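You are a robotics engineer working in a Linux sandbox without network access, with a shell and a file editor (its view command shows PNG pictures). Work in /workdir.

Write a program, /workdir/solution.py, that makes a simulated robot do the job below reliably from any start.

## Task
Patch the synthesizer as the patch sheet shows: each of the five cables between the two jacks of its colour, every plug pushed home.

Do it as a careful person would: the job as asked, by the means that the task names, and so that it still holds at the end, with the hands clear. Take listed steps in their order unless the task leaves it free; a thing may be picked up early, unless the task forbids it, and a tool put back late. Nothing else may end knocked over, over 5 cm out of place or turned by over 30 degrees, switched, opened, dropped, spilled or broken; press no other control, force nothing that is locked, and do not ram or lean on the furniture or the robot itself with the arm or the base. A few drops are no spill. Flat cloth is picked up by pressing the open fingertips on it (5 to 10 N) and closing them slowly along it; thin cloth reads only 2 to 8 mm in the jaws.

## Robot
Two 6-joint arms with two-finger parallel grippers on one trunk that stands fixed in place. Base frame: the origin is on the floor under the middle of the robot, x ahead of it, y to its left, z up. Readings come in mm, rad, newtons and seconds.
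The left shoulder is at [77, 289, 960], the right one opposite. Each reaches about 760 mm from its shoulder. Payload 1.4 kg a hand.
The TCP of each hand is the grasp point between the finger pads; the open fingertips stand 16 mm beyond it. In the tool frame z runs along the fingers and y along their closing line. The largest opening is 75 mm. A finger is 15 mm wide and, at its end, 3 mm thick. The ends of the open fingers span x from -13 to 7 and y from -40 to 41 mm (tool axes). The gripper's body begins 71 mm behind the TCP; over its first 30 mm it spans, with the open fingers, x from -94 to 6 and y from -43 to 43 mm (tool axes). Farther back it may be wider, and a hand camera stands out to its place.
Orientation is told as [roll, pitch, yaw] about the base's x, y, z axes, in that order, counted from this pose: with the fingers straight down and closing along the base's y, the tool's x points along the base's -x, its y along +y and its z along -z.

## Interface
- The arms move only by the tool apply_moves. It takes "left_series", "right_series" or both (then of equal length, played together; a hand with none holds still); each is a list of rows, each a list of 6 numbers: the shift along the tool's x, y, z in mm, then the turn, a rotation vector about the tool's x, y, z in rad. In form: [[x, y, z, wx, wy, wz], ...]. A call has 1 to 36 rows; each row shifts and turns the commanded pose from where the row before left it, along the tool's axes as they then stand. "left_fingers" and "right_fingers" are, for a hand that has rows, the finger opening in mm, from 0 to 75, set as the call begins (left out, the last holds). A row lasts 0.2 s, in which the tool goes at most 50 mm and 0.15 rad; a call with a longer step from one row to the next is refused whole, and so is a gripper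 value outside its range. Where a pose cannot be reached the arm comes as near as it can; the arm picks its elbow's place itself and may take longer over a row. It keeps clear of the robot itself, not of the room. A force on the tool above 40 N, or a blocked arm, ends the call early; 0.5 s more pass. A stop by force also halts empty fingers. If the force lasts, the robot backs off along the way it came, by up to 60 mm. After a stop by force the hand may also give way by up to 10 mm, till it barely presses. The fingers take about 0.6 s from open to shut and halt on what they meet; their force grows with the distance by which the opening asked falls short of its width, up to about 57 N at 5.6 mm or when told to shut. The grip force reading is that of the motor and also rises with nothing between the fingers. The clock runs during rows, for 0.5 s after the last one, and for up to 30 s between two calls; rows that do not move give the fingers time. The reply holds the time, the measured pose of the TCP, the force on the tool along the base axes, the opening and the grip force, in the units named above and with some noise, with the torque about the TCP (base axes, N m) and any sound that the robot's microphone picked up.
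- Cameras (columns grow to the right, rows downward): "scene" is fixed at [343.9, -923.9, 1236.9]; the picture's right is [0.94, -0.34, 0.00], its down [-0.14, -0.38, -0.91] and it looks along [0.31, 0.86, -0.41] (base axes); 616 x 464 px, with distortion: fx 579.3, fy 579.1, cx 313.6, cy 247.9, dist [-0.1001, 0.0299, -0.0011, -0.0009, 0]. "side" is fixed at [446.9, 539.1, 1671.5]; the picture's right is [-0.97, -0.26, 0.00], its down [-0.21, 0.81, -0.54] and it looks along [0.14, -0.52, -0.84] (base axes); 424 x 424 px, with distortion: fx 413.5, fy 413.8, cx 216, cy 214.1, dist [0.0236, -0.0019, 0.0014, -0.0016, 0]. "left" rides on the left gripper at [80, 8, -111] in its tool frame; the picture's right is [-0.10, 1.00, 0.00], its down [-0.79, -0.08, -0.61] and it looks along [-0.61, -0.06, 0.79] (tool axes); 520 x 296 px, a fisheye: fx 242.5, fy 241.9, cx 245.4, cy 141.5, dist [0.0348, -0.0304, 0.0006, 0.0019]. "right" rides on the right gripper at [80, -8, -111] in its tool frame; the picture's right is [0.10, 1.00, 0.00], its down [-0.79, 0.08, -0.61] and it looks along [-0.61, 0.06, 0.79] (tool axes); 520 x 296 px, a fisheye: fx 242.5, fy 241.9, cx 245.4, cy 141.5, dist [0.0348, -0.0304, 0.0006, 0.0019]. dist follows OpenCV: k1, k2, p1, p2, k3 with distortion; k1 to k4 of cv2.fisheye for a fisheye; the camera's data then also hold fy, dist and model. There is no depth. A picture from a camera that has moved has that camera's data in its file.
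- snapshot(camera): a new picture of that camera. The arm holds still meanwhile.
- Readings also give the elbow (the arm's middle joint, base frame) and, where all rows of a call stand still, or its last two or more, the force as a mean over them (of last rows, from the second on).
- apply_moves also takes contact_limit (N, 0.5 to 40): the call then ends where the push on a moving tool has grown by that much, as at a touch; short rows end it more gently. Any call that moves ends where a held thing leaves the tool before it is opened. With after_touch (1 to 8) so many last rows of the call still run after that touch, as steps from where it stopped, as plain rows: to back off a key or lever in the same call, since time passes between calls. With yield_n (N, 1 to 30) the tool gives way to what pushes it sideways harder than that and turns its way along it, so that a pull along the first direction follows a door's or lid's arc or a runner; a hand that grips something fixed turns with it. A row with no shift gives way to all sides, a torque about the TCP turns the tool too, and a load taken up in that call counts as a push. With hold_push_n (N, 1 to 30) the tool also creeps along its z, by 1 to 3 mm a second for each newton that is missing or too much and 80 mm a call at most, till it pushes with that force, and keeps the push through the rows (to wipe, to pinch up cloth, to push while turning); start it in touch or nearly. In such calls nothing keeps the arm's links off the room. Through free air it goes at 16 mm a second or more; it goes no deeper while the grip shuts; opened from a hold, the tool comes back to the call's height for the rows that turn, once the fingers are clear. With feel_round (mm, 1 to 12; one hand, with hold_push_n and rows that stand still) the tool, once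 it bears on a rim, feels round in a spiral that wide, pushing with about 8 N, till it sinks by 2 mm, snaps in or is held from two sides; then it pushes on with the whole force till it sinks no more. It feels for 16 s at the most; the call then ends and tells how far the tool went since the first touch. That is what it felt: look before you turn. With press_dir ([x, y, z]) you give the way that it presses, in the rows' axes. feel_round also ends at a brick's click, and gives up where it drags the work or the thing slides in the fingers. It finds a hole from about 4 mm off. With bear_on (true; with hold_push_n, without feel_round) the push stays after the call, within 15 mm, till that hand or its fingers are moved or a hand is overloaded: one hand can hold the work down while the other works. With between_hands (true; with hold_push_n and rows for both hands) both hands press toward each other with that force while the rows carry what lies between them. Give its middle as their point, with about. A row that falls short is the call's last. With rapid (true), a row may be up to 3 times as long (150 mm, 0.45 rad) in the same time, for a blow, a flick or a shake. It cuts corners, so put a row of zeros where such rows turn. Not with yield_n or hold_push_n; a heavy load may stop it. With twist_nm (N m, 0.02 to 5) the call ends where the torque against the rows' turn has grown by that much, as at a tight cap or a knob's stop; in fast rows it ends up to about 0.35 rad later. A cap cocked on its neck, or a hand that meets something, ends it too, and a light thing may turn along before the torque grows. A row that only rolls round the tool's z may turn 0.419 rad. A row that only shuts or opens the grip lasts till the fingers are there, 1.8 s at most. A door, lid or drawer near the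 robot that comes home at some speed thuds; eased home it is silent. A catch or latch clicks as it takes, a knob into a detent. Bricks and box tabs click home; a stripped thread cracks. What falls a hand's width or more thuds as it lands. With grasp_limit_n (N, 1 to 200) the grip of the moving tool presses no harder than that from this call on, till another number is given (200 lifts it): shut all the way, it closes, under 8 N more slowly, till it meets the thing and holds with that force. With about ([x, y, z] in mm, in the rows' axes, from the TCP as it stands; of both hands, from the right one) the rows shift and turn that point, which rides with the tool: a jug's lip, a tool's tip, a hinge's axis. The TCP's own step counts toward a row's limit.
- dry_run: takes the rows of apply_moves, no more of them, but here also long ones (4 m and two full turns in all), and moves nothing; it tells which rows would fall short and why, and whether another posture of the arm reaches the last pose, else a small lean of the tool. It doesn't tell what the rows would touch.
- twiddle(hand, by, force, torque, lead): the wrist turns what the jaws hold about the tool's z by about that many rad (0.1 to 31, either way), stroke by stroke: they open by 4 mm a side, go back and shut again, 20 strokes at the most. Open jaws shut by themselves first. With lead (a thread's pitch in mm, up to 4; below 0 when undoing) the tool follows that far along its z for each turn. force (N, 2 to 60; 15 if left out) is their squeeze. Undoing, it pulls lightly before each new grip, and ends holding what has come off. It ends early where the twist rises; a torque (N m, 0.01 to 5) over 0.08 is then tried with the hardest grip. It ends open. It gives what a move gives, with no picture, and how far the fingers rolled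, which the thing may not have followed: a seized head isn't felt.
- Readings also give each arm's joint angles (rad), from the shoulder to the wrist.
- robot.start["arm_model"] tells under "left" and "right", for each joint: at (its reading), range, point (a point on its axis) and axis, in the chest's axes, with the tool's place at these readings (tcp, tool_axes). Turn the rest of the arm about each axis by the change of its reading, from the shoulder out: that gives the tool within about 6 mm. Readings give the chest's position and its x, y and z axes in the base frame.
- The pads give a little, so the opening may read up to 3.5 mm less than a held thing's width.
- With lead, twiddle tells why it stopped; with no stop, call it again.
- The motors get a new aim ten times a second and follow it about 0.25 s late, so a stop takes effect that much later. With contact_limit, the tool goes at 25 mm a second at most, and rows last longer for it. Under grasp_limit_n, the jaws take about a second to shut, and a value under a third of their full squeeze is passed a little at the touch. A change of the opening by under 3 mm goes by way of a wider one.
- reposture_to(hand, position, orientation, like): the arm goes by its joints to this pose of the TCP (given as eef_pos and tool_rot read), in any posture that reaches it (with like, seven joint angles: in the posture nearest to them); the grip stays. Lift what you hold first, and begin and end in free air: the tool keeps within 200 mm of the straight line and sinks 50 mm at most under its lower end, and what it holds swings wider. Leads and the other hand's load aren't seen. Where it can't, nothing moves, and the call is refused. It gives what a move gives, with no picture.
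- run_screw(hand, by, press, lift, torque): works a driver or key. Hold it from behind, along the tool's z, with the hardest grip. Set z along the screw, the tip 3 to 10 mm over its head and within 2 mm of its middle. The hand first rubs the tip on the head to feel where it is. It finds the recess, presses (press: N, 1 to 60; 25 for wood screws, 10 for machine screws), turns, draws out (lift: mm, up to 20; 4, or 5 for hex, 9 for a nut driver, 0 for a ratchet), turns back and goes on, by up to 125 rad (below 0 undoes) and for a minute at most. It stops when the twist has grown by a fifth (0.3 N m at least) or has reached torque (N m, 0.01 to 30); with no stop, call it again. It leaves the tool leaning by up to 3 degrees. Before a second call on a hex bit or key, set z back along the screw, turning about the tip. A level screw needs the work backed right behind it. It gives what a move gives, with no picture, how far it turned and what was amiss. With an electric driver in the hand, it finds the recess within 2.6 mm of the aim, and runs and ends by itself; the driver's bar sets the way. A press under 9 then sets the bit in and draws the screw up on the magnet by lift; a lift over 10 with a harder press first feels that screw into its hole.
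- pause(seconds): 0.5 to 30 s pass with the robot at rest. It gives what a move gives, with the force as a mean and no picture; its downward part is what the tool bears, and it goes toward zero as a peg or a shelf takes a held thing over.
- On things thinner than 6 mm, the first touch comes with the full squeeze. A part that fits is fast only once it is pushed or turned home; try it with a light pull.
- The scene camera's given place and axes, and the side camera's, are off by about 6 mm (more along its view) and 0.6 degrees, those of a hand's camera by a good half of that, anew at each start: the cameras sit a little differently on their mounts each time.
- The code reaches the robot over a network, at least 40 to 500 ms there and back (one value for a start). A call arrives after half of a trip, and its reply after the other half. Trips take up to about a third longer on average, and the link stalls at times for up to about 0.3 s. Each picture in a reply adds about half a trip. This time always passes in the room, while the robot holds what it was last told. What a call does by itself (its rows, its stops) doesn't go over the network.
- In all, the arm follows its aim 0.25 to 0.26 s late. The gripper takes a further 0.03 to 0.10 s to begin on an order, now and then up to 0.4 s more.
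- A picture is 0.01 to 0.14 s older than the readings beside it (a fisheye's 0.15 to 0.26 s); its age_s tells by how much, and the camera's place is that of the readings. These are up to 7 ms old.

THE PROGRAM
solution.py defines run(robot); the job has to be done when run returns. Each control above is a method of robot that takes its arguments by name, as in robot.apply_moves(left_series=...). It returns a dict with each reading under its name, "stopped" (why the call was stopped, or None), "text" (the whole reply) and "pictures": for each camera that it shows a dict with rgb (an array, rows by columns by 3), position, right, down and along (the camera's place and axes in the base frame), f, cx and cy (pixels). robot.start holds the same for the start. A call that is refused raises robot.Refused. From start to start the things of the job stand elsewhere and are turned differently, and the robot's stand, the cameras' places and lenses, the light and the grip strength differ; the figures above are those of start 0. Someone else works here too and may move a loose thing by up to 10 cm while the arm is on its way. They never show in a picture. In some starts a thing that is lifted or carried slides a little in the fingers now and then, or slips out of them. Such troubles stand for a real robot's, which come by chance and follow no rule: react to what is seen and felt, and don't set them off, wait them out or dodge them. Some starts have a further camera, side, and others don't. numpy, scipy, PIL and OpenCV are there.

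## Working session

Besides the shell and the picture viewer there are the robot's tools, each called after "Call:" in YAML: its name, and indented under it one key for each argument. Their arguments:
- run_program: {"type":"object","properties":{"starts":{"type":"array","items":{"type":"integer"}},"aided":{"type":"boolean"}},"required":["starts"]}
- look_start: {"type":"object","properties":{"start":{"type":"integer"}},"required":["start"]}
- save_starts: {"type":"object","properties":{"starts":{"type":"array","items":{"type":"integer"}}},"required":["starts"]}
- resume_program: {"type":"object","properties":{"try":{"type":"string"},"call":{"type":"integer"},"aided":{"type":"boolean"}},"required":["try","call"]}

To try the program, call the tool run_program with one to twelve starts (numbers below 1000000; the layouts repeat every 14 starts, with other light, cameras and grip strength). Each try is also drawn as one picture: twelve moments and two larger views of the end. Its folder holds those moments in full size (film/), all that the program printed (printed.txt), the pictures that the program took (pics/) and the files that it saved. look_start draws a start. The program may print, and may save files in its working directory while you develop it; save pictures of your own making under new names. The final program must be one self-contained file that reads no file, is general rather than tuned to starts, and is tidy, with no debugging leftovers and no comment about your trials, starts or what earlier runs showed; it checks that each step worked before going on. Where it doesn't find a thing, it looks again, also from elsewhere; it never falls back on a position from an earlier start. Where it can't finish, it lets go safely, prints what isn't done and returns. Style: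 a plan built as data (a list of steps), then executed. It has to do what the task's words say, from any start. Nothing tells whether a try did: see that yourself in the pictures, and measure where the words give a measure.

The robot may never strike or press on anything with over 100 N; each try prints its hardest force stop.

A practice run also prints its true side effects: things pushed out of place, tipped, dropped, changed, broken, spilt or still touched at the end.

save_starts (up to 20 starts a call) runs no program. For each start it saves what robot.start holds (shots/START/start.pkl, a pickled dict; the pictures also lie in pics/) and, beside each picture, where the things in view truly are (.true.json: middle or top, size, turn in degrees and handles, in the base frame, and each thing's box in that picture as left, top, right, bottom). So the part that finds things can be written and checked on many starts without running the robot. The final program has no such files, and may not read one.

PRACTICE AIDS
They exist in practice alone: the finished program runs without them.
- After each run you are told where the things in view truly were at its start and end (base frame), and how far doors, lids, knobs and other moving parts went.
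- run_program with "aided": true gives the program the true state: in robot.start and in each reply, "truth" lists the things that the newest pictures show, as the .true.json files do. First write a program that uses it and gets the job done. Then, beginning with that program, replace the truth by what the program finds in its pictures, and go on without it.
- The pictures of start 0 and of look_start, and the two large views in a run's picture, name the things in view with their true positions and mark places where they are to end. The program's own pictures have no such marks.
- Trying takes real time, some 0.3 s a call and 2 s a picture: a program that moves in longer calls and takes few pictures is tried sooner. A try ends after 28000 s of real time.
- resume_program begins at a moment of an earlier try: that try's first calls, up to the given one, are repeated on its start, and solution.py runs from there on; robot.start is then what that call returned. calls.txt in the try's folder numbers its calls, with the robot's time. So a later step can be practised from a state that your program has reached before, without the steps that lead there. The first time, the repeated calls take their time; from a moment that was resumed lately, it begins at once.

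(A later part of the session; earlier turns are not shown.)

View /workdir/dev/m.png

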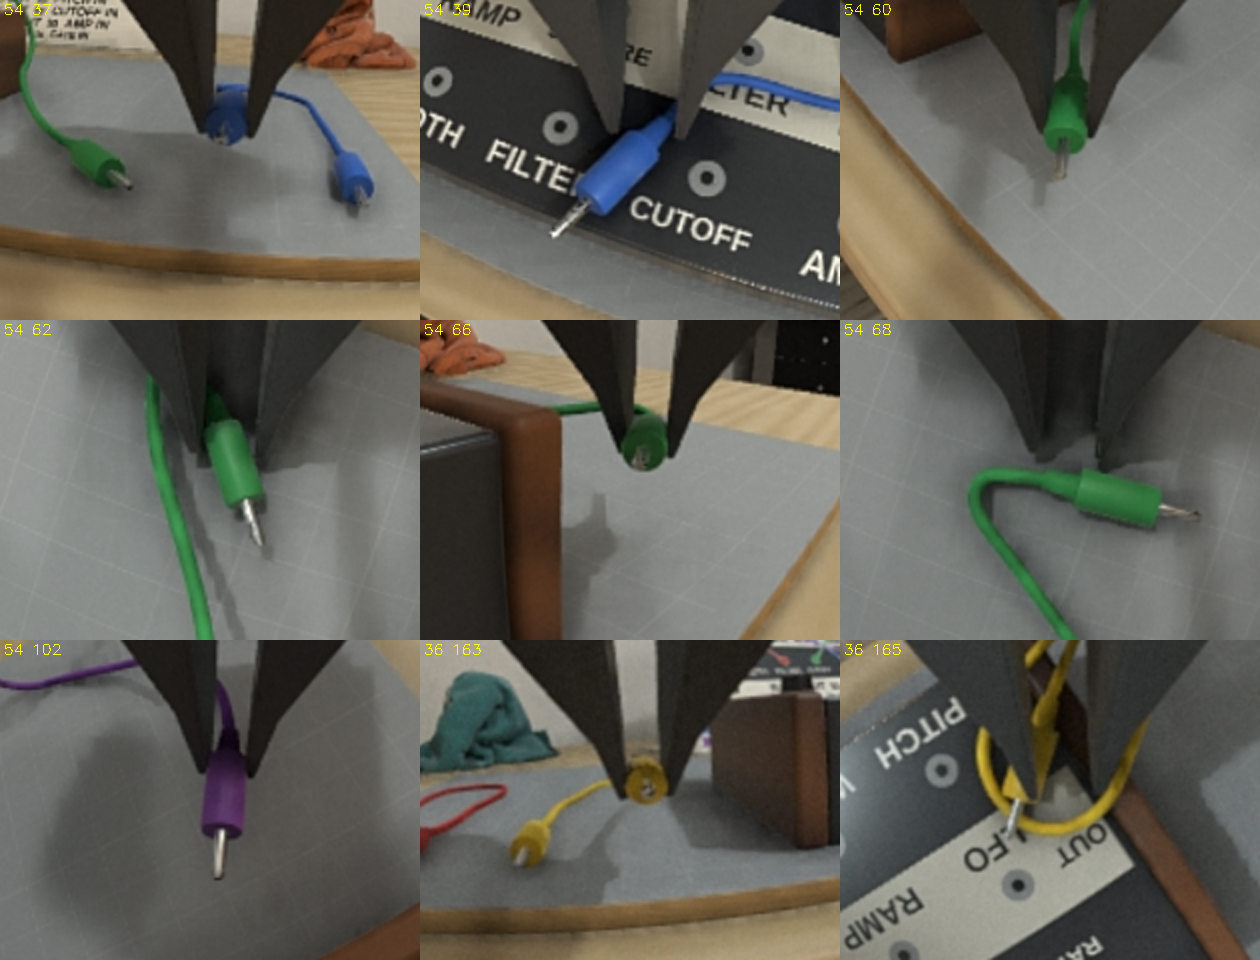

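```bash
cd /workdir; ls; ls src dev | head -150; wc -l src/*
```

```text
dev
pics
runs
shots
solution.py
src
start0
dev:
_e.py
base.py
brief.py
build.py
cal.pkl
case.py
ck.py
colours.py
crop.py
ctx.py
devhooks.py
e1.py
e10.py
e11.py
e12.py
e13.py
e14.py
e2.py
e3.py
e4.py
e5.py
e6.py
e7.py
e8.py
e9.py
ed.py
evalp.py
evalset.py
exp1.py
exp2.py
exp3.py
exp4.py
exp5.py
exp6.py
exp7.py
exp8.py
face0.png
face2.png
face5.png
kin.py
last.py
lib.py
m.png
m0.png
m1.png
m2.png
m3.png
m5.png
mkhold.py
mkset.py
mock.py
mont.py
offline.py
pace.py
poses.pkl
purp.py
reg.py
seg.py
set17.pkl
show.py
sight011.pkl
sight012.pkl
src_v1
src_v2
src_v3
src_v4
src_v5
src_v6
synth.py
t1.py
t10.py
t11.py
t12.py
t13.py
t14.py
t15.py
t16.py
t17.py
t18.py
t19.py
t2.py
t20.py
t21.py
t22.py
t23.py
t24.py
t25.py
t26.py
t27.py
t28.py
t29.py
t3.py
t30.py
t31.py
t32.py
t33.py
t34.py
t35.py
t36.py
t37.py
t38.py
t4.py
t40.py
t41.py
t42.py
t43.py
t44.py
t45.py
t46.py
t47.py
t48.py
t49.py
t5.py
t50.py
t51.py
t52.py
t53.py
t6.py
t60.py
t61.py
t62.py
t63.py
t64.py
t65.py
t7.py
t8.py
t9.py
top.py
truth.py

src:
a_geo.py
b_cam.py
c_arm.py
d_world.py
e_sheet.py
e_sight.py
e_upright.py
f_plan.py
g_work.py
z_run.py
   158 src/a_geo.py
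   266 src/b_cam.py
   201 src/c_arm.py
   421 src/d_world.py
    47 src/e_sheet.py
   245 src/e_sight.py
    83 src/e_upright.py
   429 src/f_plan.py
   690 src/g_work.py
   115 src/z_run.py
  2655 total
```

```bash
cd /workdir; cat src/g_work.py
```

```text
# ---------------------------------------------------------------- the work

# Places round the synthesizer to look at for loose plugs (panel frame).
ZONES = np.array([[-30, 280, -45], [-30, -280, -45], [175, -20, -45], [0, 0, 10], [-105, 0, -45],
                  [130, 260, -45], [130, -260, -45], [-30, 480, -45], [-30, -480, -45]])
# Where a sheet that stands behind the mat has its drawing.
SHEET = np.array([[400 + z / 2, y, z] for y in range(-240, 241, 60) for z in (20, 100, 180)])
HANGING = 470.  # how high a plug is lifted for its whole cable to hang
SURE_BITE = 2.3  # how far past a plug's axis the fingertips should reach
CAGE = 16.5  # an opening in which a plug lies free but cannot swing round
UNSEEN, MISSING = 3., 99.  # what a plug's distance from home is taken to be if it cannot be seen, and if it is gone
# How a held plug may differ from what is expected: shifts along its axes, then its axis toward its x and y.
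HOLD_SPREAD = np.array([3, 2.5, 5, .15, .03])
# Where the pin is tried, one try after the other (mm from the jack's middle).
PROBES = ((0, 0, 0), (0, 0, 0), (-1.3, 0, 0), (0, 1.3, 0), (0, -1.3, 0), (1.3, 0, 0))

Way = namedtuple("Way", "cost grasp turn lay", defaults=[None] * 3)


def differs(eyes, spot, views):
    """From 0 to 1, how much a look from these eyes adds to the earlier looks at the spot."""
    angles = [np.arccos(np.clip(unit(eyes - spot) @ unit(view.pose.p - spot), -1, 1)) for view in views]
    return np.min([np.ones(len(eyes))] + [(angle / rad(45)) ** 2 for angle in angles], 0)


class Patcher(Planner):
    """Finds, takes and seats plugs."""

    def __init__(self, robot):
        super().__init__(robot)
        self.patch, self.order = {}, []  # the two jacks of each colour, and the order of the colours
        self.behind = set()  # the cables that are still to be brought out from behind the synthesizer
        self.lying = {colour: [] for colour in COLOURS}  # where loose plugs were last seen
        self.strewn = {}  # points along each cable that has not been touched yet
        self.home, self.doubted = set(), Counter()  # the jacks whose plugs are home, and how often that was doubted
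        self.checked = False  # whether all plugs have been looked at since the last was touched
        self.held, self.spread = None, None  # the held plug's pose in the tool frame, and how unsure that is
        self.setbacks, self.moves = Counter(), Counter()  # for each colour: failed steps, and times it was laid anew
        self.dragged = False  # whether the last thing done to a whole cable was to drag it

    # -- finding

    def look_at(self, spot, views):
        """Add a picture of a spot on the table to these views, from a new direction."""
        earlier = [view for view in views if self.in_sight(view, spot[None])[0] and norm(view.pose.p - spot) < FARTHEST_LOOK]

        def worth(eyes, jacks):
            steepness = np.minimum(unit(eyes - spot)[:, 2] / .7, 1) ** 2
            return differs(eyes, spot, earlier) * steepness * (1 + np.minimum(jacks, 6) / 8) / np.maximum(norm(eyes - spot), 230)

        view = self.view_from_best(self.arms.values(), spot, worth)
        if view:
            views.append(view)

    def sheet_views(self):
        """Pictures in which the patch sheet may show: from the fixed cameras, then from the hands."""
        for arm in self.arms.values():
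            self.park(arm)
        yield from map(self.picture, self.fixed)
        for y, arm in itertools.product((0, 100, -100, 200, -200), self.arms.values()):
            poses = [self.panel @ Pose([x, y, z], tool_axes(rad(yaw), rad(tilt))) for x, z, yaw, tilt in itertools.product(
                (40, -40, -120), (130, 200), range(-60, 61, 10), (45, 60, 75))]
            poses = [pose for pose in poses if self.can_take(arm, pose, 12, 10, .1) and min(self.clearance(arm, pose, 12)) > 40]
            poses.sort(key=lambda pose: -in_open_view(arm.lens, arm.lens.project(self.panel @ SHEET, pose @ arm.camera), 8).sum())
            self.park(self.other(arm))
            path = poses and self.route(arm, poses[0], 12)
            if path:
                arm.play(path, rest=2)
                yield self.picture(arm.hand)

    def read_sheet(self, views):
        """The two jacks of each colour."""
        patch = next(filter(None, map(read_drawing, itertools.chain(views, self.sheet_views()))), None)
        if patch is None:
            raise Trouble("the patch sheet cannot be read")
        return patch

    def survey(self):
        views = []
        for spot in self.panel @ ZONES[[0, 2, 1]]:
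            for _ in range(2):
                self.look_at(spot, views)
        for colour in COLOURS:
            self.lying[colour] = self.loose_plugs(views, colour)
            self.strewn[colour] = self.cable_on_mat(views, colour, 1)[0]
            check_lying(self, colour, self.lying[colour])  # DEV
        for colour in COLOURS:
            if not self.lying[colour]:
                with contextlib.suppress(Trouble):
                    self.locate(colour)
        return views

    def locate(self, colour):
        """Look for a colour's loose plugs: where they were last seen, then all round. Gives the pictures."""
        spots, views = list(self.panel @ ZONES), []
        if self.lying[colour]:
            last = np.mean([plug.middle for plug in self.lying[colour]], 0)
            spots = [last] + sorted(spots, key=lambda spot: norm(spot - last))
        for spot in spots:
            for _ in range(2):
                self.look_at(spot, views)
            plugs = self.loose_plugs(views[-6:], colour)
            if plugs and (plugs[-1].evidence < 1.25 or len(plugs) == 1 and self.anchor(colour) is None):
                self.look_at(plugs[-1].middle, views)
                plugs = self.loose_plugs(views[-6:], colour)
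            plugs = [plug for plug in plugs if plug.evidence > 1.1]
            check_lying(self, colour, plugs)  # DEV
            if plugs:
                self.lying[colour] = plugs
                return views[-6:]
        raise Trouble(f"no loose {colour} plug is in sight")

    def trace(self, colour, views):
        """Points along a loose cable, its direction at each, and about how far each is from its middle."""
        ends = [plug.middle for plug in self.lying[colour]]
        for least in (1, 2):
            points, tangents = self.cable_on_mat(views, colour, least)
            from_ends = cdist(points, ends).min(1)
            if least == 1 and len(points):
                for _ in range(2):
                    self.look_at(points[from_ends.argmax()], views)
        log("trace", len(points), len(points) and (from_ends.max(), self.panel.inv() @ points[from_ends.argmax()]))  # DEV
        return points, tangents, max(from_ends.max(initial=0), 150) - from_ends

    def anchor(self, colour):
        """Where a plug of this colour is seated, or None."""
        return next((self.panel @ jack_place(jack) for jack in self.seated if self.seated[jack] == colour), None)

    def litter(self, colours):
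        """Points on the loose plugs and cables of these colours."""
        points = [plug.at(s) for colour in colours for plug in self.lying[colour] for s in range(0, 200, 30)]
        return np.reshape(points + [point for colour in colours for point in self.strewn.get(colour, ())], (-1, 3))

    def stages_for(self, colour, jack, plug, cage=None):
        """The places to lay this plug on its way to the jack."""
        own = [other.at(s) for other in self.lying[colour] for s in (0, 30) if norm(other.middle - plug.middle) > 45]
        others = np.vstack([self.litter(set(COLOURS) - {colour}), *own])
        return self.stages(plug, self.panel @ jack_place(jack), others, self.anchor(colour), cage)

    def lanes_for(self, colour, panel_too=False):
        """The places to lay out the cable of this colour."""
        goal = self.panel @ np.mean([jack_place(jack) for jack in self.patch[colour]], 0)
        later = self.order[self.order.index(colour) + 1:]
        return self.lanes(goal, self.litter(set(COLOURS) - {colour}), self.litter(later), panel_too)

    # -- taking and laying down

    def refit(self, grasp, colour):
        """The grasp, corrected by a look from the hand that hovers over the plug."""
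        before = grasp.plug
        view = self.picture(grasp.arm.hand)
        view.doubt, view.spread = .3, 0

        def prior(plug):
            return np.r_[(plug.middle - before.middle) / [3, 3, 1], (plug.back - before.back) / [.15, .15, .05]]

        windows = [Window(view, colour, self.panel, before.middle)]
        plug = fit_plug(windows, before, prior)
        evidence = plug_evidence(windows, plug)
        log(f"refit by {plug.middle - before.middle} turn {np.degrees(wrap(azimuth(plug.back) - azimuth(before.back))):.0f} evidence {evidence:.2f} {windows[0].agreement(plug)}")  # DEV
        if evidence < -.4:
            raise Trouble("the plug is no longer where it was seen")
        refitted = grasp.again(plug)
        fits = evidence > .3 and self.can_take(grasp.arm, refitted.tool, grasp.opening, 0, 0) and refitted.hover()
        return refitted if fits else grasp

    def set_down(self, touch, force, share=.2):
        """Bring the hand to a touch, by way of this share of its hover. Gives the shift that the command needs there."""
        arm, hover = touch.arm, touch.hover()
        near = touch.tool.nudged(share * hover.minus(touch.tool))
        arm.line(near, step=10, rest=2)
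        trim = .7 * (near.p - arm.pose.p) * [1, 1, 0]
        if arm.joints(touch.tool.shifted(trim - 2 * UP), 0, 0) is None:
            trim = np.zeros(3)
        target = touch.tool.shifted(trim)
        if touch.height < 1.5:
            target = arm.pressing(target.shifted(-2 * UP), [0, 0, 16], force)
        with contextlib.suppress(Trouble):
            arm.line(target, step=4, rest=2)
        log("set down off by", arm.pose.minus(touch.tool) * [1, 1, 1, 57, 57, 57])  # DEV
        return trim

    def take(self, grasp, colour):
        """Pick a plug up."""
        self.park(self.other(grasp.arm))
        self.travel(grasp.arm, grasp.hover(), fingers=grasp.opening)
        self.close_on(grasp, colour, .2)

    def close_on(self, grasp, colour, share):
        """Go down on the plug under the hand, shut the jaws and lift it."""
        arm, plug = grasp.arm, grasp.plug
        grasp = self.refit(grasp, colour)
        self.set_down(grasp, 3, share)
        arm.grip(0)
        if not 7 < arm.opening < 14:
            opening = arm.opening
            self.let_go(arm, grasp.opening, grasp.hover())
            raise Trouble(f"the plug's body is not in the jaws (they read {opening:.1f} mm)")
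        self.holder, self.trail = arm, [grasp.hover()]
        self.held, self.spread = grasp.held, HOLD_SPREAD * (1 + grasp.deeper / 13)
        self.lying[colour] = [other for other in self.lying[colour] if other is not plug] or [plug]
        self.strewn.pop(colour, None)
        arm.line(grasp.hover(), step=15, rest=2)
        check_hand(self, arm, colour, grasp.held)  # DEV
        self.check_grip()

    def check_grip(self):
        if not 7 < self.holder.opening < 14:
            raise Trouble("the plug has slipped")

    def let_go(self, arm, opening, backoff):
        arm.grip(opening)
        self.holder = self.held = None
        arm.line(backoff, step=12)

    def lay(self, lay, colour):
        """Lay the held plug down."""
        self.travel(lay.arm, lay.hover(), load=self.held.p)
        self.check_grip()
        self.set_down(lay, 1)
        self.let_go(lay.arm, NARROW, lay.hover())
        self.lying[colour] = [lay.plug]
        film(self)  # DEV

    def change_grasp(self, lay, take, colour):
        """Lay the held plug down, turn the hand over it with the jaws a little open, and take it again."""
        arm = lay.arm
        self.travel(arm, lay.hover(), load=self.held.p)
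        self.check_grip()
        trim = self.set_down(lay, 1)
        arm.grip(CAGE)
        self.holder = self.held = None
        self.lying[colour].append(take.plug)
        leans = np.linspace(lay.lean + np.arcsin(lay.plug.back[2]), take.lean, 8)
        arm.follow([Grasp(self, arm, take.plug, lean).tool.shifted(trim + 2 * UP) for lean in leans], 8, rest=2)
        film(self)  # DEV
        take.opening = CAGE
        self.close_on(take, colour, .07)

    def bring_along(self, haul, colour):
        """Lift the held plug till its cable hangs, and lay the cable out, its other plug first."""
        arm = self.holder
        self.travel(arm, self.raised(arm, arm.pose, self.mat + HANGING - arm.pose.p[2], 12))
        film(self)  # DEV
        self.travel(arm, haul.path[0])
        self.check_grip()
        self.lying[colour] = [haul.other]
        arm.line(haul.path[1], step=15, rest=8)
        film(self)  # DEV
        arm.follow(haul.path[2:], 15)
        self.trail = [arm.aim]
        film(self)  # DEV
        self.lay(haul.lay, colour)
        self.lying[colour].append(haul.other)

    def holds_cable(self, arm, colour):
        """Whether the jaws feel a cable, or the hand's camera sees it right at the fingertips."""
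        if arm.opening > .6:
            return True
        view = self.picture(arm.hand)
        spots = arm.pose @ np.array(list(itertools.product(range(-4, 9, 2), range(-6, 7, 2), range(14, 24, 2))))
        log("holds", view.sample(view.colour(colour), view.project(spots)).mean())  # DEV
        return view.sample(view.colour(colour), view.project(spots)).mean() > .1

    def lay_by_the_middle(self, pinch, lane, colour):
        """Lift a loose cable by its middle and lay it out where its plugs are easy to take."""
        arm, (plugs, path) = pinch.arm, lane
        self.park(self.other(arm))
        self.travel(arm, pinch.hover(), fingers=pinch.opening)
        self.set_down(pinch, 6)
        film(self, arm)  # DEV
        arm.grip(0)
        self.holder, self.trail = arm, [pinch.hover()]
        self.strewn.pop(colour, None)
        arm.line(pinch.hover(), step=10, rest=2)
        for pose in (pinch.tool, path[0]):
            self.travel(arm, self.raised(arm, pose, HANGING_LEG + 100 + self.mat - pose.p[2], 0))
            film(self)  # DEV
            if not self.holds_cable(arm, colour):
                self.holder = None
                raise Trouble("the cable does not hang from the fingertips")
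        self.lying[colour] = plugs
        arm.line(path[0], step=15, rest=12)
        film(self)  # DEV
        arm.follow(path[1:], 15, rest=2)
        film(self)  # DEV
        self.let_go(arm, WIDE, Touch(self, arm, path[-1], WIDE).hover())
        film(self)  # DEV

    def drag(self, path):
        """Slide the shut fingertips over the mat, and a cable with them."""
        arm = path[0].arm
        self.park(self.other(arm))
        self.travel(arm, path[0].hover(), fingers=0)
        trim = self.set_down(path[0], 2)
        film(self, arm)  # DEV
        arm.play([arm.pressing(touch.tool.shifted(trim - 2 * UP), [0, 0, 16], 2) for touch in path[1:]], rest=2)
< truncated lines 300-399 >
... norm(eyes - spot)

        return self.view_from_best([arm], spot, worth)

    def fit_hold(self, colour, view, outlines, spread):
        """Fit the held plug to a new picture and to earlier outlines. Gives the outlines that show it."""
        self.check_grip()
        if view is None or view.doubt > 1.5:
            return outlines
        tried = outlines + [Outline(view, colour, self.holder.pose, self.held)]
        held, shown = fit_upright(tried, self.held, FINGERS_FROM + 6, spread)
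        axis = held.R[:, 2]  # DEV
        log(f"hold {held.p} was {self.held.p} lean {np.degrees(np.arctan2(-axis[0], -axis[2])):.1f} side {np.degrees(axis[1]):.1f} {shown} from {self.panel.inv() @ view.pose.p}")  # DEV
        if not shown[-1]:
            return outlines
        self.held = held
        check_hand(self, self.holder, colour, held, False)  # DEV
        return list(itertools.compress(tried, shown))

    def measure_hold(self, colour):
        """Find how the plug sits in the hand, from two looks of the other. Gives the outlines."""
        arm, views, outlines = self.holder, [], []
        for _ in range(4):
            view = self.watch(self.other(arm), arm.pose @ self.held @ [0, 0, PIN + 2], views)
            views += [view] if view else []
            outlines = self.fit_hold(colour, view, outlines, self.spread)
            if len(outlines) > 1:
                break
        if not outlines:
            raise Trouble("the plug does not show in the hand")
        return outlines

    def line_up(self, colour, mouth, outlines):
        """Bring the pin just over the jack, as the other hand's camera sees it. Gives the shift that the command needs."""
        arm, trim = self.holder, 0.
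        for _ in range(3):
            trim = arm.approach(mouth.shifted(5 * UP) @ self.held.inv(), UP, .6, trim)
            before = self.held
            self.fit_hold(colour, self.look(self.other(arm)), outlines[:-1], HOLD_SPREAD / 2)
            if norm(((arm.pose @ self.held.p) - (arm.pose @ before.p))[:2]) < .6:
                break
        return trim

    def enter(self, mouth, trim):
        """Let the pin down into the jack, lightly. Tells whether it is in."""
        arm = self.holder
        tool = (mouth @ self.held.inv()).shifted(trim)
        arm.play([arm.pressing(tool.shifted(h * UP), self.held.p, max(-h / 2.5, 0)) for h in (3, 1, -1, -3, -5, -7)], rest=3)
        log("enter tip", arm.pose @ self.held.p - mouth.p, arm.force)  # DEV
        return (arm.pose @ self.held.p - mouth.p)[2] < -4.8 and arm.force[2] < 8

    def push(self, mouth, most):
        """Push the entered plug straight down, harder and harder, till it snaps or up to this force."""
        arm, held, before = self.holder, self.held, self.ear.snaps
        entered = arm.pose @ held.p

        def at(height):
            return Pose([*entered[:2], mouth.p[2] + height], mouth.R) @ held.inv()

        for force in range(5, most + 1, 3):
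            depth = max((arm.pose @ held.p - mouth.p)[2] - 1.5, HOME - 3)
            arm.line(arm.pressing(at(depth), held.p, force), rest=3)
            log("push", force, "tip", arm.pose @ held.p - mouth.p, arm.force, self.ear.snaps - before)  # DEV
            if self.ear.snaps > before or norm(arm.force) > force + 10:
                break
        arm.line(at(max((arm.pose @ held.p - mouth.p)[2], HOME)), rest=2)

    def grip_anew(self, mouth):
        """Take a fresh hold of the plug that stands in the jack, as steep as the arm allows. Gives the upright mouth."""
        arm, tip = self.holder, self.holder.pose @ self.held.p
        upright = Pose(mouth.p, rot([0, 0, azimuth(mouth.R[:, 0])]))
        plug = Pose([*tip[:2], max(tip[2], mouth.p[2] + ENTERED - 2)], upright.R)
        for held in (in_hand(rad(lean)) for lean in (65, 70, 75, 80)):
            if all(self.can_take(arm, plug.shifted(h * UP) @ held.inv(), NARROW, 5, .08) for h in (0, HOME - ENTERED)):
                arm.line(arm.pose, rest=2)
                arm.grip(16)
                arm.line(plug @ held.inv(), step=4, rest=2)
                arm.line((plug @ held.inv()).shifted(.7 * (plug.p - arm.pose @ held.p)), rest=2)
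                arm.grip(0)
                self.held = held
                log("regrip", arm.pose @ held.p - plug.p)  # DEV
                self.check_grip()
                return upright
        return mouth

    def push_home(self, mouth):
        """Push the entered plug till it snaps, with a fresh hold where it jams or the hand lacks room, and let go."""
        before = self.ear.snaps
        with contextlib.suppress(Trouble):
            self.park(self.other(self.holder))
        tips, rest = self.clearance(self.holder, mouth.shifted(HOME * UP) @ self.held.inv(), NARROW)
        self.push(mouth, 17 if tips > 2 and rest > 7 else 5)
        for most in (17, 17, 20):
            if self.ear.snaps == before:
                mouth = self.grip_anew(mouth)
                self.push(mouth, most)
        self.withdraw()

    def withdraw(self):
        """Let go of a plug that stands in a jack."""
        arm = self.holder
        self.let_go(arm, NARROW, self.raised(arm, arm.pose @ Pose([0, 0, -22]), 6, NARROW))
        arm.line(self.raised(arm, arm.pose @ Pose([0, 0, -15]), 55, NARROW), step=20)

    def carry(self, colour, jack, target):
        """Take the held plug to a pose over its jack; over the top of the standing cables if its own spans them."""
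        arm, anchor = self.holder, self.anchor(colour)
        self.park(self.other(arm))
        if anchor is not None and norm(anchor - self.panel @ jack_place(jack)) > 2 * PITCH < norm(target.p - arm.pose.p):
            for pose in (arm.pose, target):
                way = (pose.p - anchor) * [1, 1, 0]
                high = Pose(anchor + way * min(1, 190 / norm(way)) + 215 * UP, pose.R)
                self.travel(arm, self.raised(arm, high, 0, 12), load=self.held.p)
                film(self)  # DEV
        self.travel(arm, target, load=self.held.p)

    def insert(self, colour, jack):
        """Carry the held plug to its jack and push it in."""
        arm, slants = self.holder, rad([0, -2, 2, -4, 4, -6, 6])
        for probe in PROBES:
            seat = self.seat_for(arm, self.held, jack, slants=slants)
            if seat is None:
                raise Trouble("the plug sits too badly in the hand to reach its jack")
            log("mouth turn", np.degrees(seat.turn), seat.cost)  # DEV
            over = seat.mouth.shifted(16 * UP) @ self.held.inv()
            if norm(over.p - arm.pose.p) > 25 or norm(over.minus(arm.pose)[3:]) > .3:
                self.carry(colour, jack, over.shifted(24 * UP))
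            arm.line(over, step=8, rest=3)
            outlines = self.measure_hold(colour)
            measured = self.seat_for(arm, self.held, jack, seat.turn + rad([0, -7.5, 7.5]), slants)
            if measured is None or norm(measured.mouth.p - seat.mouth.p) > 5:
                continue
            mouth = measured.mouth.shifted(measured.mouth.R @ probe)
            if self.enter(mouth, self.line_up(colour, mouth, outlines)):
                self.seated[jack] = colour
                self.push_home(mouth)
                return
            arm.line(arm.pose.shifted(12 * UP), step=6)
        raise Trouble("the pin does not find the jack")

    def gap_at(self, views, jack, colour):
        """How far the plug in a jack stands from home, and the evidence that there is one."""
        place, fits = self.panel @ jack_place(jack), []

        def prior(plug):
            return np.r_[(plug.tip - place)[:2] / .4, (plug.tip[2] - place[2] - HOME) / 8, plug.back[:2] / .05]

        windows = [Window(view, colour, self.panel, place + 18 * UP) for view in views]
        for gap in (0, 6):
            plug = fit_plug(windows, Plug(place + (HOME + MIDDLE + gap) * UP, UP), prior)
            fits.append((plug_evidence(windows, plug), plug.tip[2] - place[2] - HOME))
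        evidence, gap = max(fits)
        log(f"gap {jack} {gap:.1f} evidence {evidence:.2f} of {len(views)}")  # DEV
        check_seat(self, jack, colour)  # DEV
        return gap, evidence

    def inspect(self, jack, views):
        """How far the plug in a jack stands from home; one that seems to stand out is looked at again. Adds to the views."""
        spot, gap = self.panel @ jack_place(jack) + 8 * UP, UNSEEN
        arms = sorted(self.arms.values(), key=lambda arm: norm(spot - SHOULDER[arm.hand]))
        for arm in [arms[0], *arms, arms[1], None]:
            if len(views) > 1:
                fitted, evidence = self.gap_at(views, jack, self.seated[jack])
                gap = fitted if evidence > .7 else MISSING if evidence < -1.5 else UNSEEN
                if gap < 2.6 or gap != UNSEEN and abs(evidence) > 2:
                    break
            view = arm and self.watch(arm, spot, views)
            views += [view] if view else []
        return gap

    def take_seated(self, jack, gap):
        """Take hold of a plug that stands in its jack, so far from home. Gives the pose at the jack's mouth."""
        colour = self.seated.pop(jack)
        seating = self.seating_costs(jack)
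        hand, lean = min(seating, key=seating.get, default=(None, None))
        seat = hand and self.seat_for(self.arms[hand], in_hand(rad(lean)), jack)
        self.seated[jack] = colour
        if seat is None:
            raise Blocked("no hand gets at the seated plug")
        arm, held = self.arms[hand], in_hand(rad(lean))
        tool = seat.mouth.shifted((HOME + gap) * UP) @ held.inv()
        self.park(self.other(arm))
        self.travel(arm, self.raised(arm, tool @ Pose([0, 0, -30]), 40, NARROW), fingers=NARROW + 2)
        arm.approach(tool, -tool.R[:, 2], 1.5)
        arm.grip(0)
        self.holder, self.held, self.trail = arm, held, [tool.shifted(50 * UP)]
        self.check_grip()
        return seat.mouth

    def push_again(self, jack):
        """Push home a plug that stands in its jack."""
        gap = self.inspect(jack, [])
        if gap == MISSING:
            self.lying[self.seated.pop(jack)] = [Plug(self.panel @ jack_place(jack), UP)]
            raise Trouble("the plug does not stand in its jack")
        self.push_home(self.take_seated(jack, np.clip(gap, 1, 6)))

    def unplug(self, colour, seating):
        """Pull the seated plug of a cable whose other plug cannot be had, and lay the whole cable out anew."""
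        jack = next(jack for jack in self.seated if self.seated[jack] == colour)
        self.take_seated(jack, 0)
        arm, tool = self.holder, self.holder.pose
        haul = self.choose_haul(arm, self.held, seating, self.lanes_for(colour))
        for force in range(6, 31, 4) if haul else ():
            if arm.pose.p[2] < tool.p[2] + 7:
                arm.line(arm.pressing(tool.shifted(5 * UP), self.held.p, -force), rest=2)
        if arm.pose.p[2] < tool.p[2] + 7 or not 7 < arm.opening < 14:
            arm.line(tool, rest=2)
            self.withdraw()
            raise Blocked(f"the {colour} cable cannot be laid out anew")
        self.home.discard(jack)
        del self.seated[jack]
        arm.line(self.raised(arm, tool, 50, 12), step=10)
        self.bring_along(haul, colour)

    def plug_in(self, colour, jack):
        """One try at getting a plug of this colour home in this jack. Tells whether it is; else the cable may lie better."""
        self.checked, before = False, self.ear.snaps
        if jack in self.seated:
            self.push_again(jack)
        elif self.fetch(colour, jack):
            self.insert(colour, jack)
        else:
            return False
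        if self.ear.snaps == before:
            if self.inspect(jack, []) > (4 if self.doubted[jack] else 2.6):
                self.doubted[jack] += 1
                raise Trouble("the plug does not snap in")
            self.ear.home += 1
        self.home.add(jack)
        if self.home.issuperset(self.patch[colour]):
            self.lying[colour] = []
        return True

    def review(self, closely=False):
        """Take those plugs as no longer home that were heard to pop or are seen to stand out. Tells whether all is well."""
        popped, views = len(self.home) - self.ear.home, []
        gaps = {jack: self.inspect(jack, views) for jack in sorted(self.home) if popped > 0 or closely}
        ranked = sorted(gaps, key=lambda jack: 2 * self.doubted[jack] - gaps[jack])
        loose = [jack for i, jack in enumerate(ranked) if i < popped or gaps[jack] > 4 and self.doubted[jack] < 2]
        if gaps: log("POPPED" if loose else "REVIEWED", loose, gaps)  # DEV
        self.home.difference_update(loose)
        self.doubted.update(loose)
        self.ear.home = len(self.home)
        return not loose

    def check_all(self, *_):
        """Look at every plug that should be home, and clear the hands. Tells whether all are."""
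        self.checked = True
        well = self.review(closely=True)
        self.free_hands()
        return well

    # -- when something has gone wrong

    def recover(self, colour, jack):
        """After a step has failed: take a held plug back the way it came and lay it down, and clear the hands."""
        arm = self.holder
        if arm and self.held and 7 < arm.opening < 14 and jack not in self.seated:
            with contextlib.suppress(Trouble):
                self.park(self.other(arm))
                reached = np.argmin([norm(pose.p - arm.pose.p) for pose in self.trail])
                arm.follow(self.trail[reached::-1], 15)
                pose = arm.pose @ self.held
                stages = self.stages_for(colour, jack, Plug(pose @ [0, 0, MIDDLE], pose.R[:, 2]))
                _, lay = self.choose_lay(arm, lean_of(self.held), self.seating_costs(jack), stages)
                if lay:
                    self.lay(lay, colour)
        if self.holder and self.held:
            self.lying[colour] = [Plug([*arm.pose.p[:2], self.ground(arm.pose.p)], UP)]
        self.free_hands()

    def lowered(self, arm):
        """The pose straight below the hand from which a thing that it lets go has no way to fall."""
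        pose = arm.pose
        for lower in (arm.pose.shifted(-depth * UP) for depth in range(10, 500, 10)):
            if (not self.can_take(arm, lower, WIDE) or min(self.clearance(arm, lower, WIDE)) < 15
                    or lower.p[2] < self.ground(lower.p) + 40):
                break
            pose = lower
        return pose

    def free_hands(self):
        arm = self.holder
        if arm:
            with contextlib.suppress(Trouble):
                arm.line(self.lowered(arm) if arm.opening > .4 else arm.pose, step=15)
                self.let_go(arm, WIDE, self.raised(arm, arm.pose @ Pose([0, 0, -20]), 20, WIDE))
            self.holder = self.held = None
        for arm in 2 * list(self.arms.values()):
            with contextlib.suppress(Trouble):
                self.park(arm)
```

```bash
cd /workdir; sed -n 296,402p src/g_work.py
```

```text
        self.travel(arm, path[0].hover(), fingers=0)
        trim = self.set_down(path[0], 2)
        film(self, arm)  # DEV
        arm.play([arm.pressing(touch.tool.shifted(trim - 2 * UP), [0, 0, 16], 2) for touch in path[1:]], rest=2)
        film(self, arm)  # DEV
        arm.line(path[-1].hover(), step=8)

    def move_by_cable(self, colour, seating, views, panel_too):
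        """Lay a loose cable out by its middle, or else draw it nearer. Tells whether either could be done."""
        points, tangents, off_middle = self.trace(colour, views)
        pinch, drag = self.choose_pinch(points, tangents, off_middle), None
        lane = pinch and self.choose_lane(pinch, seating, self.lanes_for(colour, panel_too))
        if not pinch or pinch.cost > 2.4 - self.setbacks[colour] / 5 and not self.dragged:
            drag = self.choose_drag(points, off_middle)
        self.dragged = bool(drag)
        if drag:
            self.drag(drag)
        elif lane:
            self.lay_by_the_middle(pinch, lane, colour)
            self.moves[colour] += 1
        return bool(drag or lane)

    def lay_out(self, colour, seating, views, panel_too=False):
        """Take a step toward laying a loose cable out where its plugs are easy to take. Tells whether there was one."""
        ways = []
        for plug, hand in itertools.product(self.lying[colour], HANDS):
            grasp = self.choose_grasp(plug, {}, self.clutter(views, plug), [hand])
            haul = grasp and self.choose_haul(grasp.arm, grasp.held, seating, self.lanes_for(colour, panel_too))
            ways += [(grasp, haul)] if haul else []
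        grasp, haul = min(ways, key=lambda way: way[0].cost + way[1].cost / 2, default=(None, None))
        sure = haul and grasp.bite > SURE_BITE and self.setbacks[colour] % 3 < 2
        if not sure and self.move_by_cable(colour, seating, views, panel_too):
            return True
        if haul:
            self.take(grasp, colour)
            self.bring_along(haul, colour)
            self.moves[colour] += 1
        return bool(haul)

    def bring_out(self, colour, jack):
        """One try at getting a cable out from behind the synthesizer; the bare panel may serve to pass it from hand to hand.

        Tells whether it lies beside the synthesizer, or has to wait for room there.
        """
        seating = self.seating_costs(jack)
        if any(self.choose_haul(arm, in_hand(rad(100)), seating, self.lanes_for(colour)) for arm in self.arms.values()):
            views = self.locate(colour)
            if any(map(self.hemmed_in, self.lying[colour])):
                if not self.lay_out(colour, seating, views, all(self.ground(plug.middle) <= self.mat for plug in self.lying[colour])):
                    raise Trouble(f"no hand gets at the {colour} cable")
                return False
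        self.behind.remove(colour)
        return True

    def way_from(self, grasp, colour, jack, seating):
        """The best way from this grasp to a direct one: by turning the hand round the plug, or by laying it down."""
        cost = grasp.cost + 5 * (grasp.bite < SURE_BITE)
        if grasp.direct:
            return Way(cost, grasp)
        way = Way(np.inf, grasp)
        if grasp.lean > 0:
            more, turn = self.choose_turn(grasp.arm, grasp.lean, seating, self.stages_for(colour, jack, grasp.plug, grasp.arm))
            way = Way(cost + more + 10 * (self.setbacks[colour] % 3 == 2), grasp, turn=turn)
        if way.cost > cost + 9:
            more, lay = self.choose_lay(grasp.arm, grasp.lean, seating, self.stages_for(colour, jack, grasp.plug))
            way = min(way, Way(cost + more + 3, grasp, lay=lay), key=lambda way: way.cost)
        return way

    def fetch(self, colour, jack):
        """Take a plug so that it can go into the jack, or else make that easier. Tells whether a plug is held."""
        views, seating, place = self.locate(colour), self.seating_costs(jack), self.panel @ jack_place(jack)
        for plug, own in itertools.product(self.lying[colour], self.patch[colour]):
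            if plug.back[2] > .8 and norm(self.panel.inv() @ plug.tip - jack_place(own) - ENTERED * UP) < 10:
                self.seated[own] = colour
                return False
        grasps = filter(None, [self.choose_grasp(plug, seating, self.clutter(views, plug)) for plug in self.lying[colour]])
        way = min((self.way_from(grasp, colour, jack, seating) for grasp in grasps), default=Way(np.inf),
                  key=lambda way: way.cost + norm(way.grasp.point - place) / 15)
        loose = self.anchor(colour) is None
        awkward = way.cost > 28 or way.grasp.bite < SURE_BITE or any(map(self.lies_behind, self.lying[colour]))
        if loose and awkward and (self.moves[colour] < 3 or way.cost == np.inf) and self.lay_out(colour, seating, views):
            return False
        if way.cost < np.inf:
            self.take(way.grasp, colour)
            if way.turn:
                self.change_grasp(*way.turn, colour)
            elif way.lay:
                self.lay(way.lay, colour)
            return not way.lay
        if loose or self.setbacks[colour] < 2:
            raise Blocked(f"no hand gets at a {colour} plug")
        self.unplug(colour, seating)
        return False

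    # -- seating

    def watch(self, arm, spot, views):
        """A picture of a spot just over the panel from this arm, as much from the side as the others allow."""
        def worth(eyes, jacks):
            way = unit(eyes - spot)
            value = differs(eyes, spot, views) * np.minimum(jacks, 8) * (jacks > 4) * norm(way[:, :2]) ** 2
            if self.holder:
                value *= .3 + abs(way @ self.holder.pose.R[:, 1])
            return value * np.clip((way[:, 2] - .15) / .2, 0, 1) / norm(eyes - spot)

        return self.view_from_best([arm], spot, worth)
```

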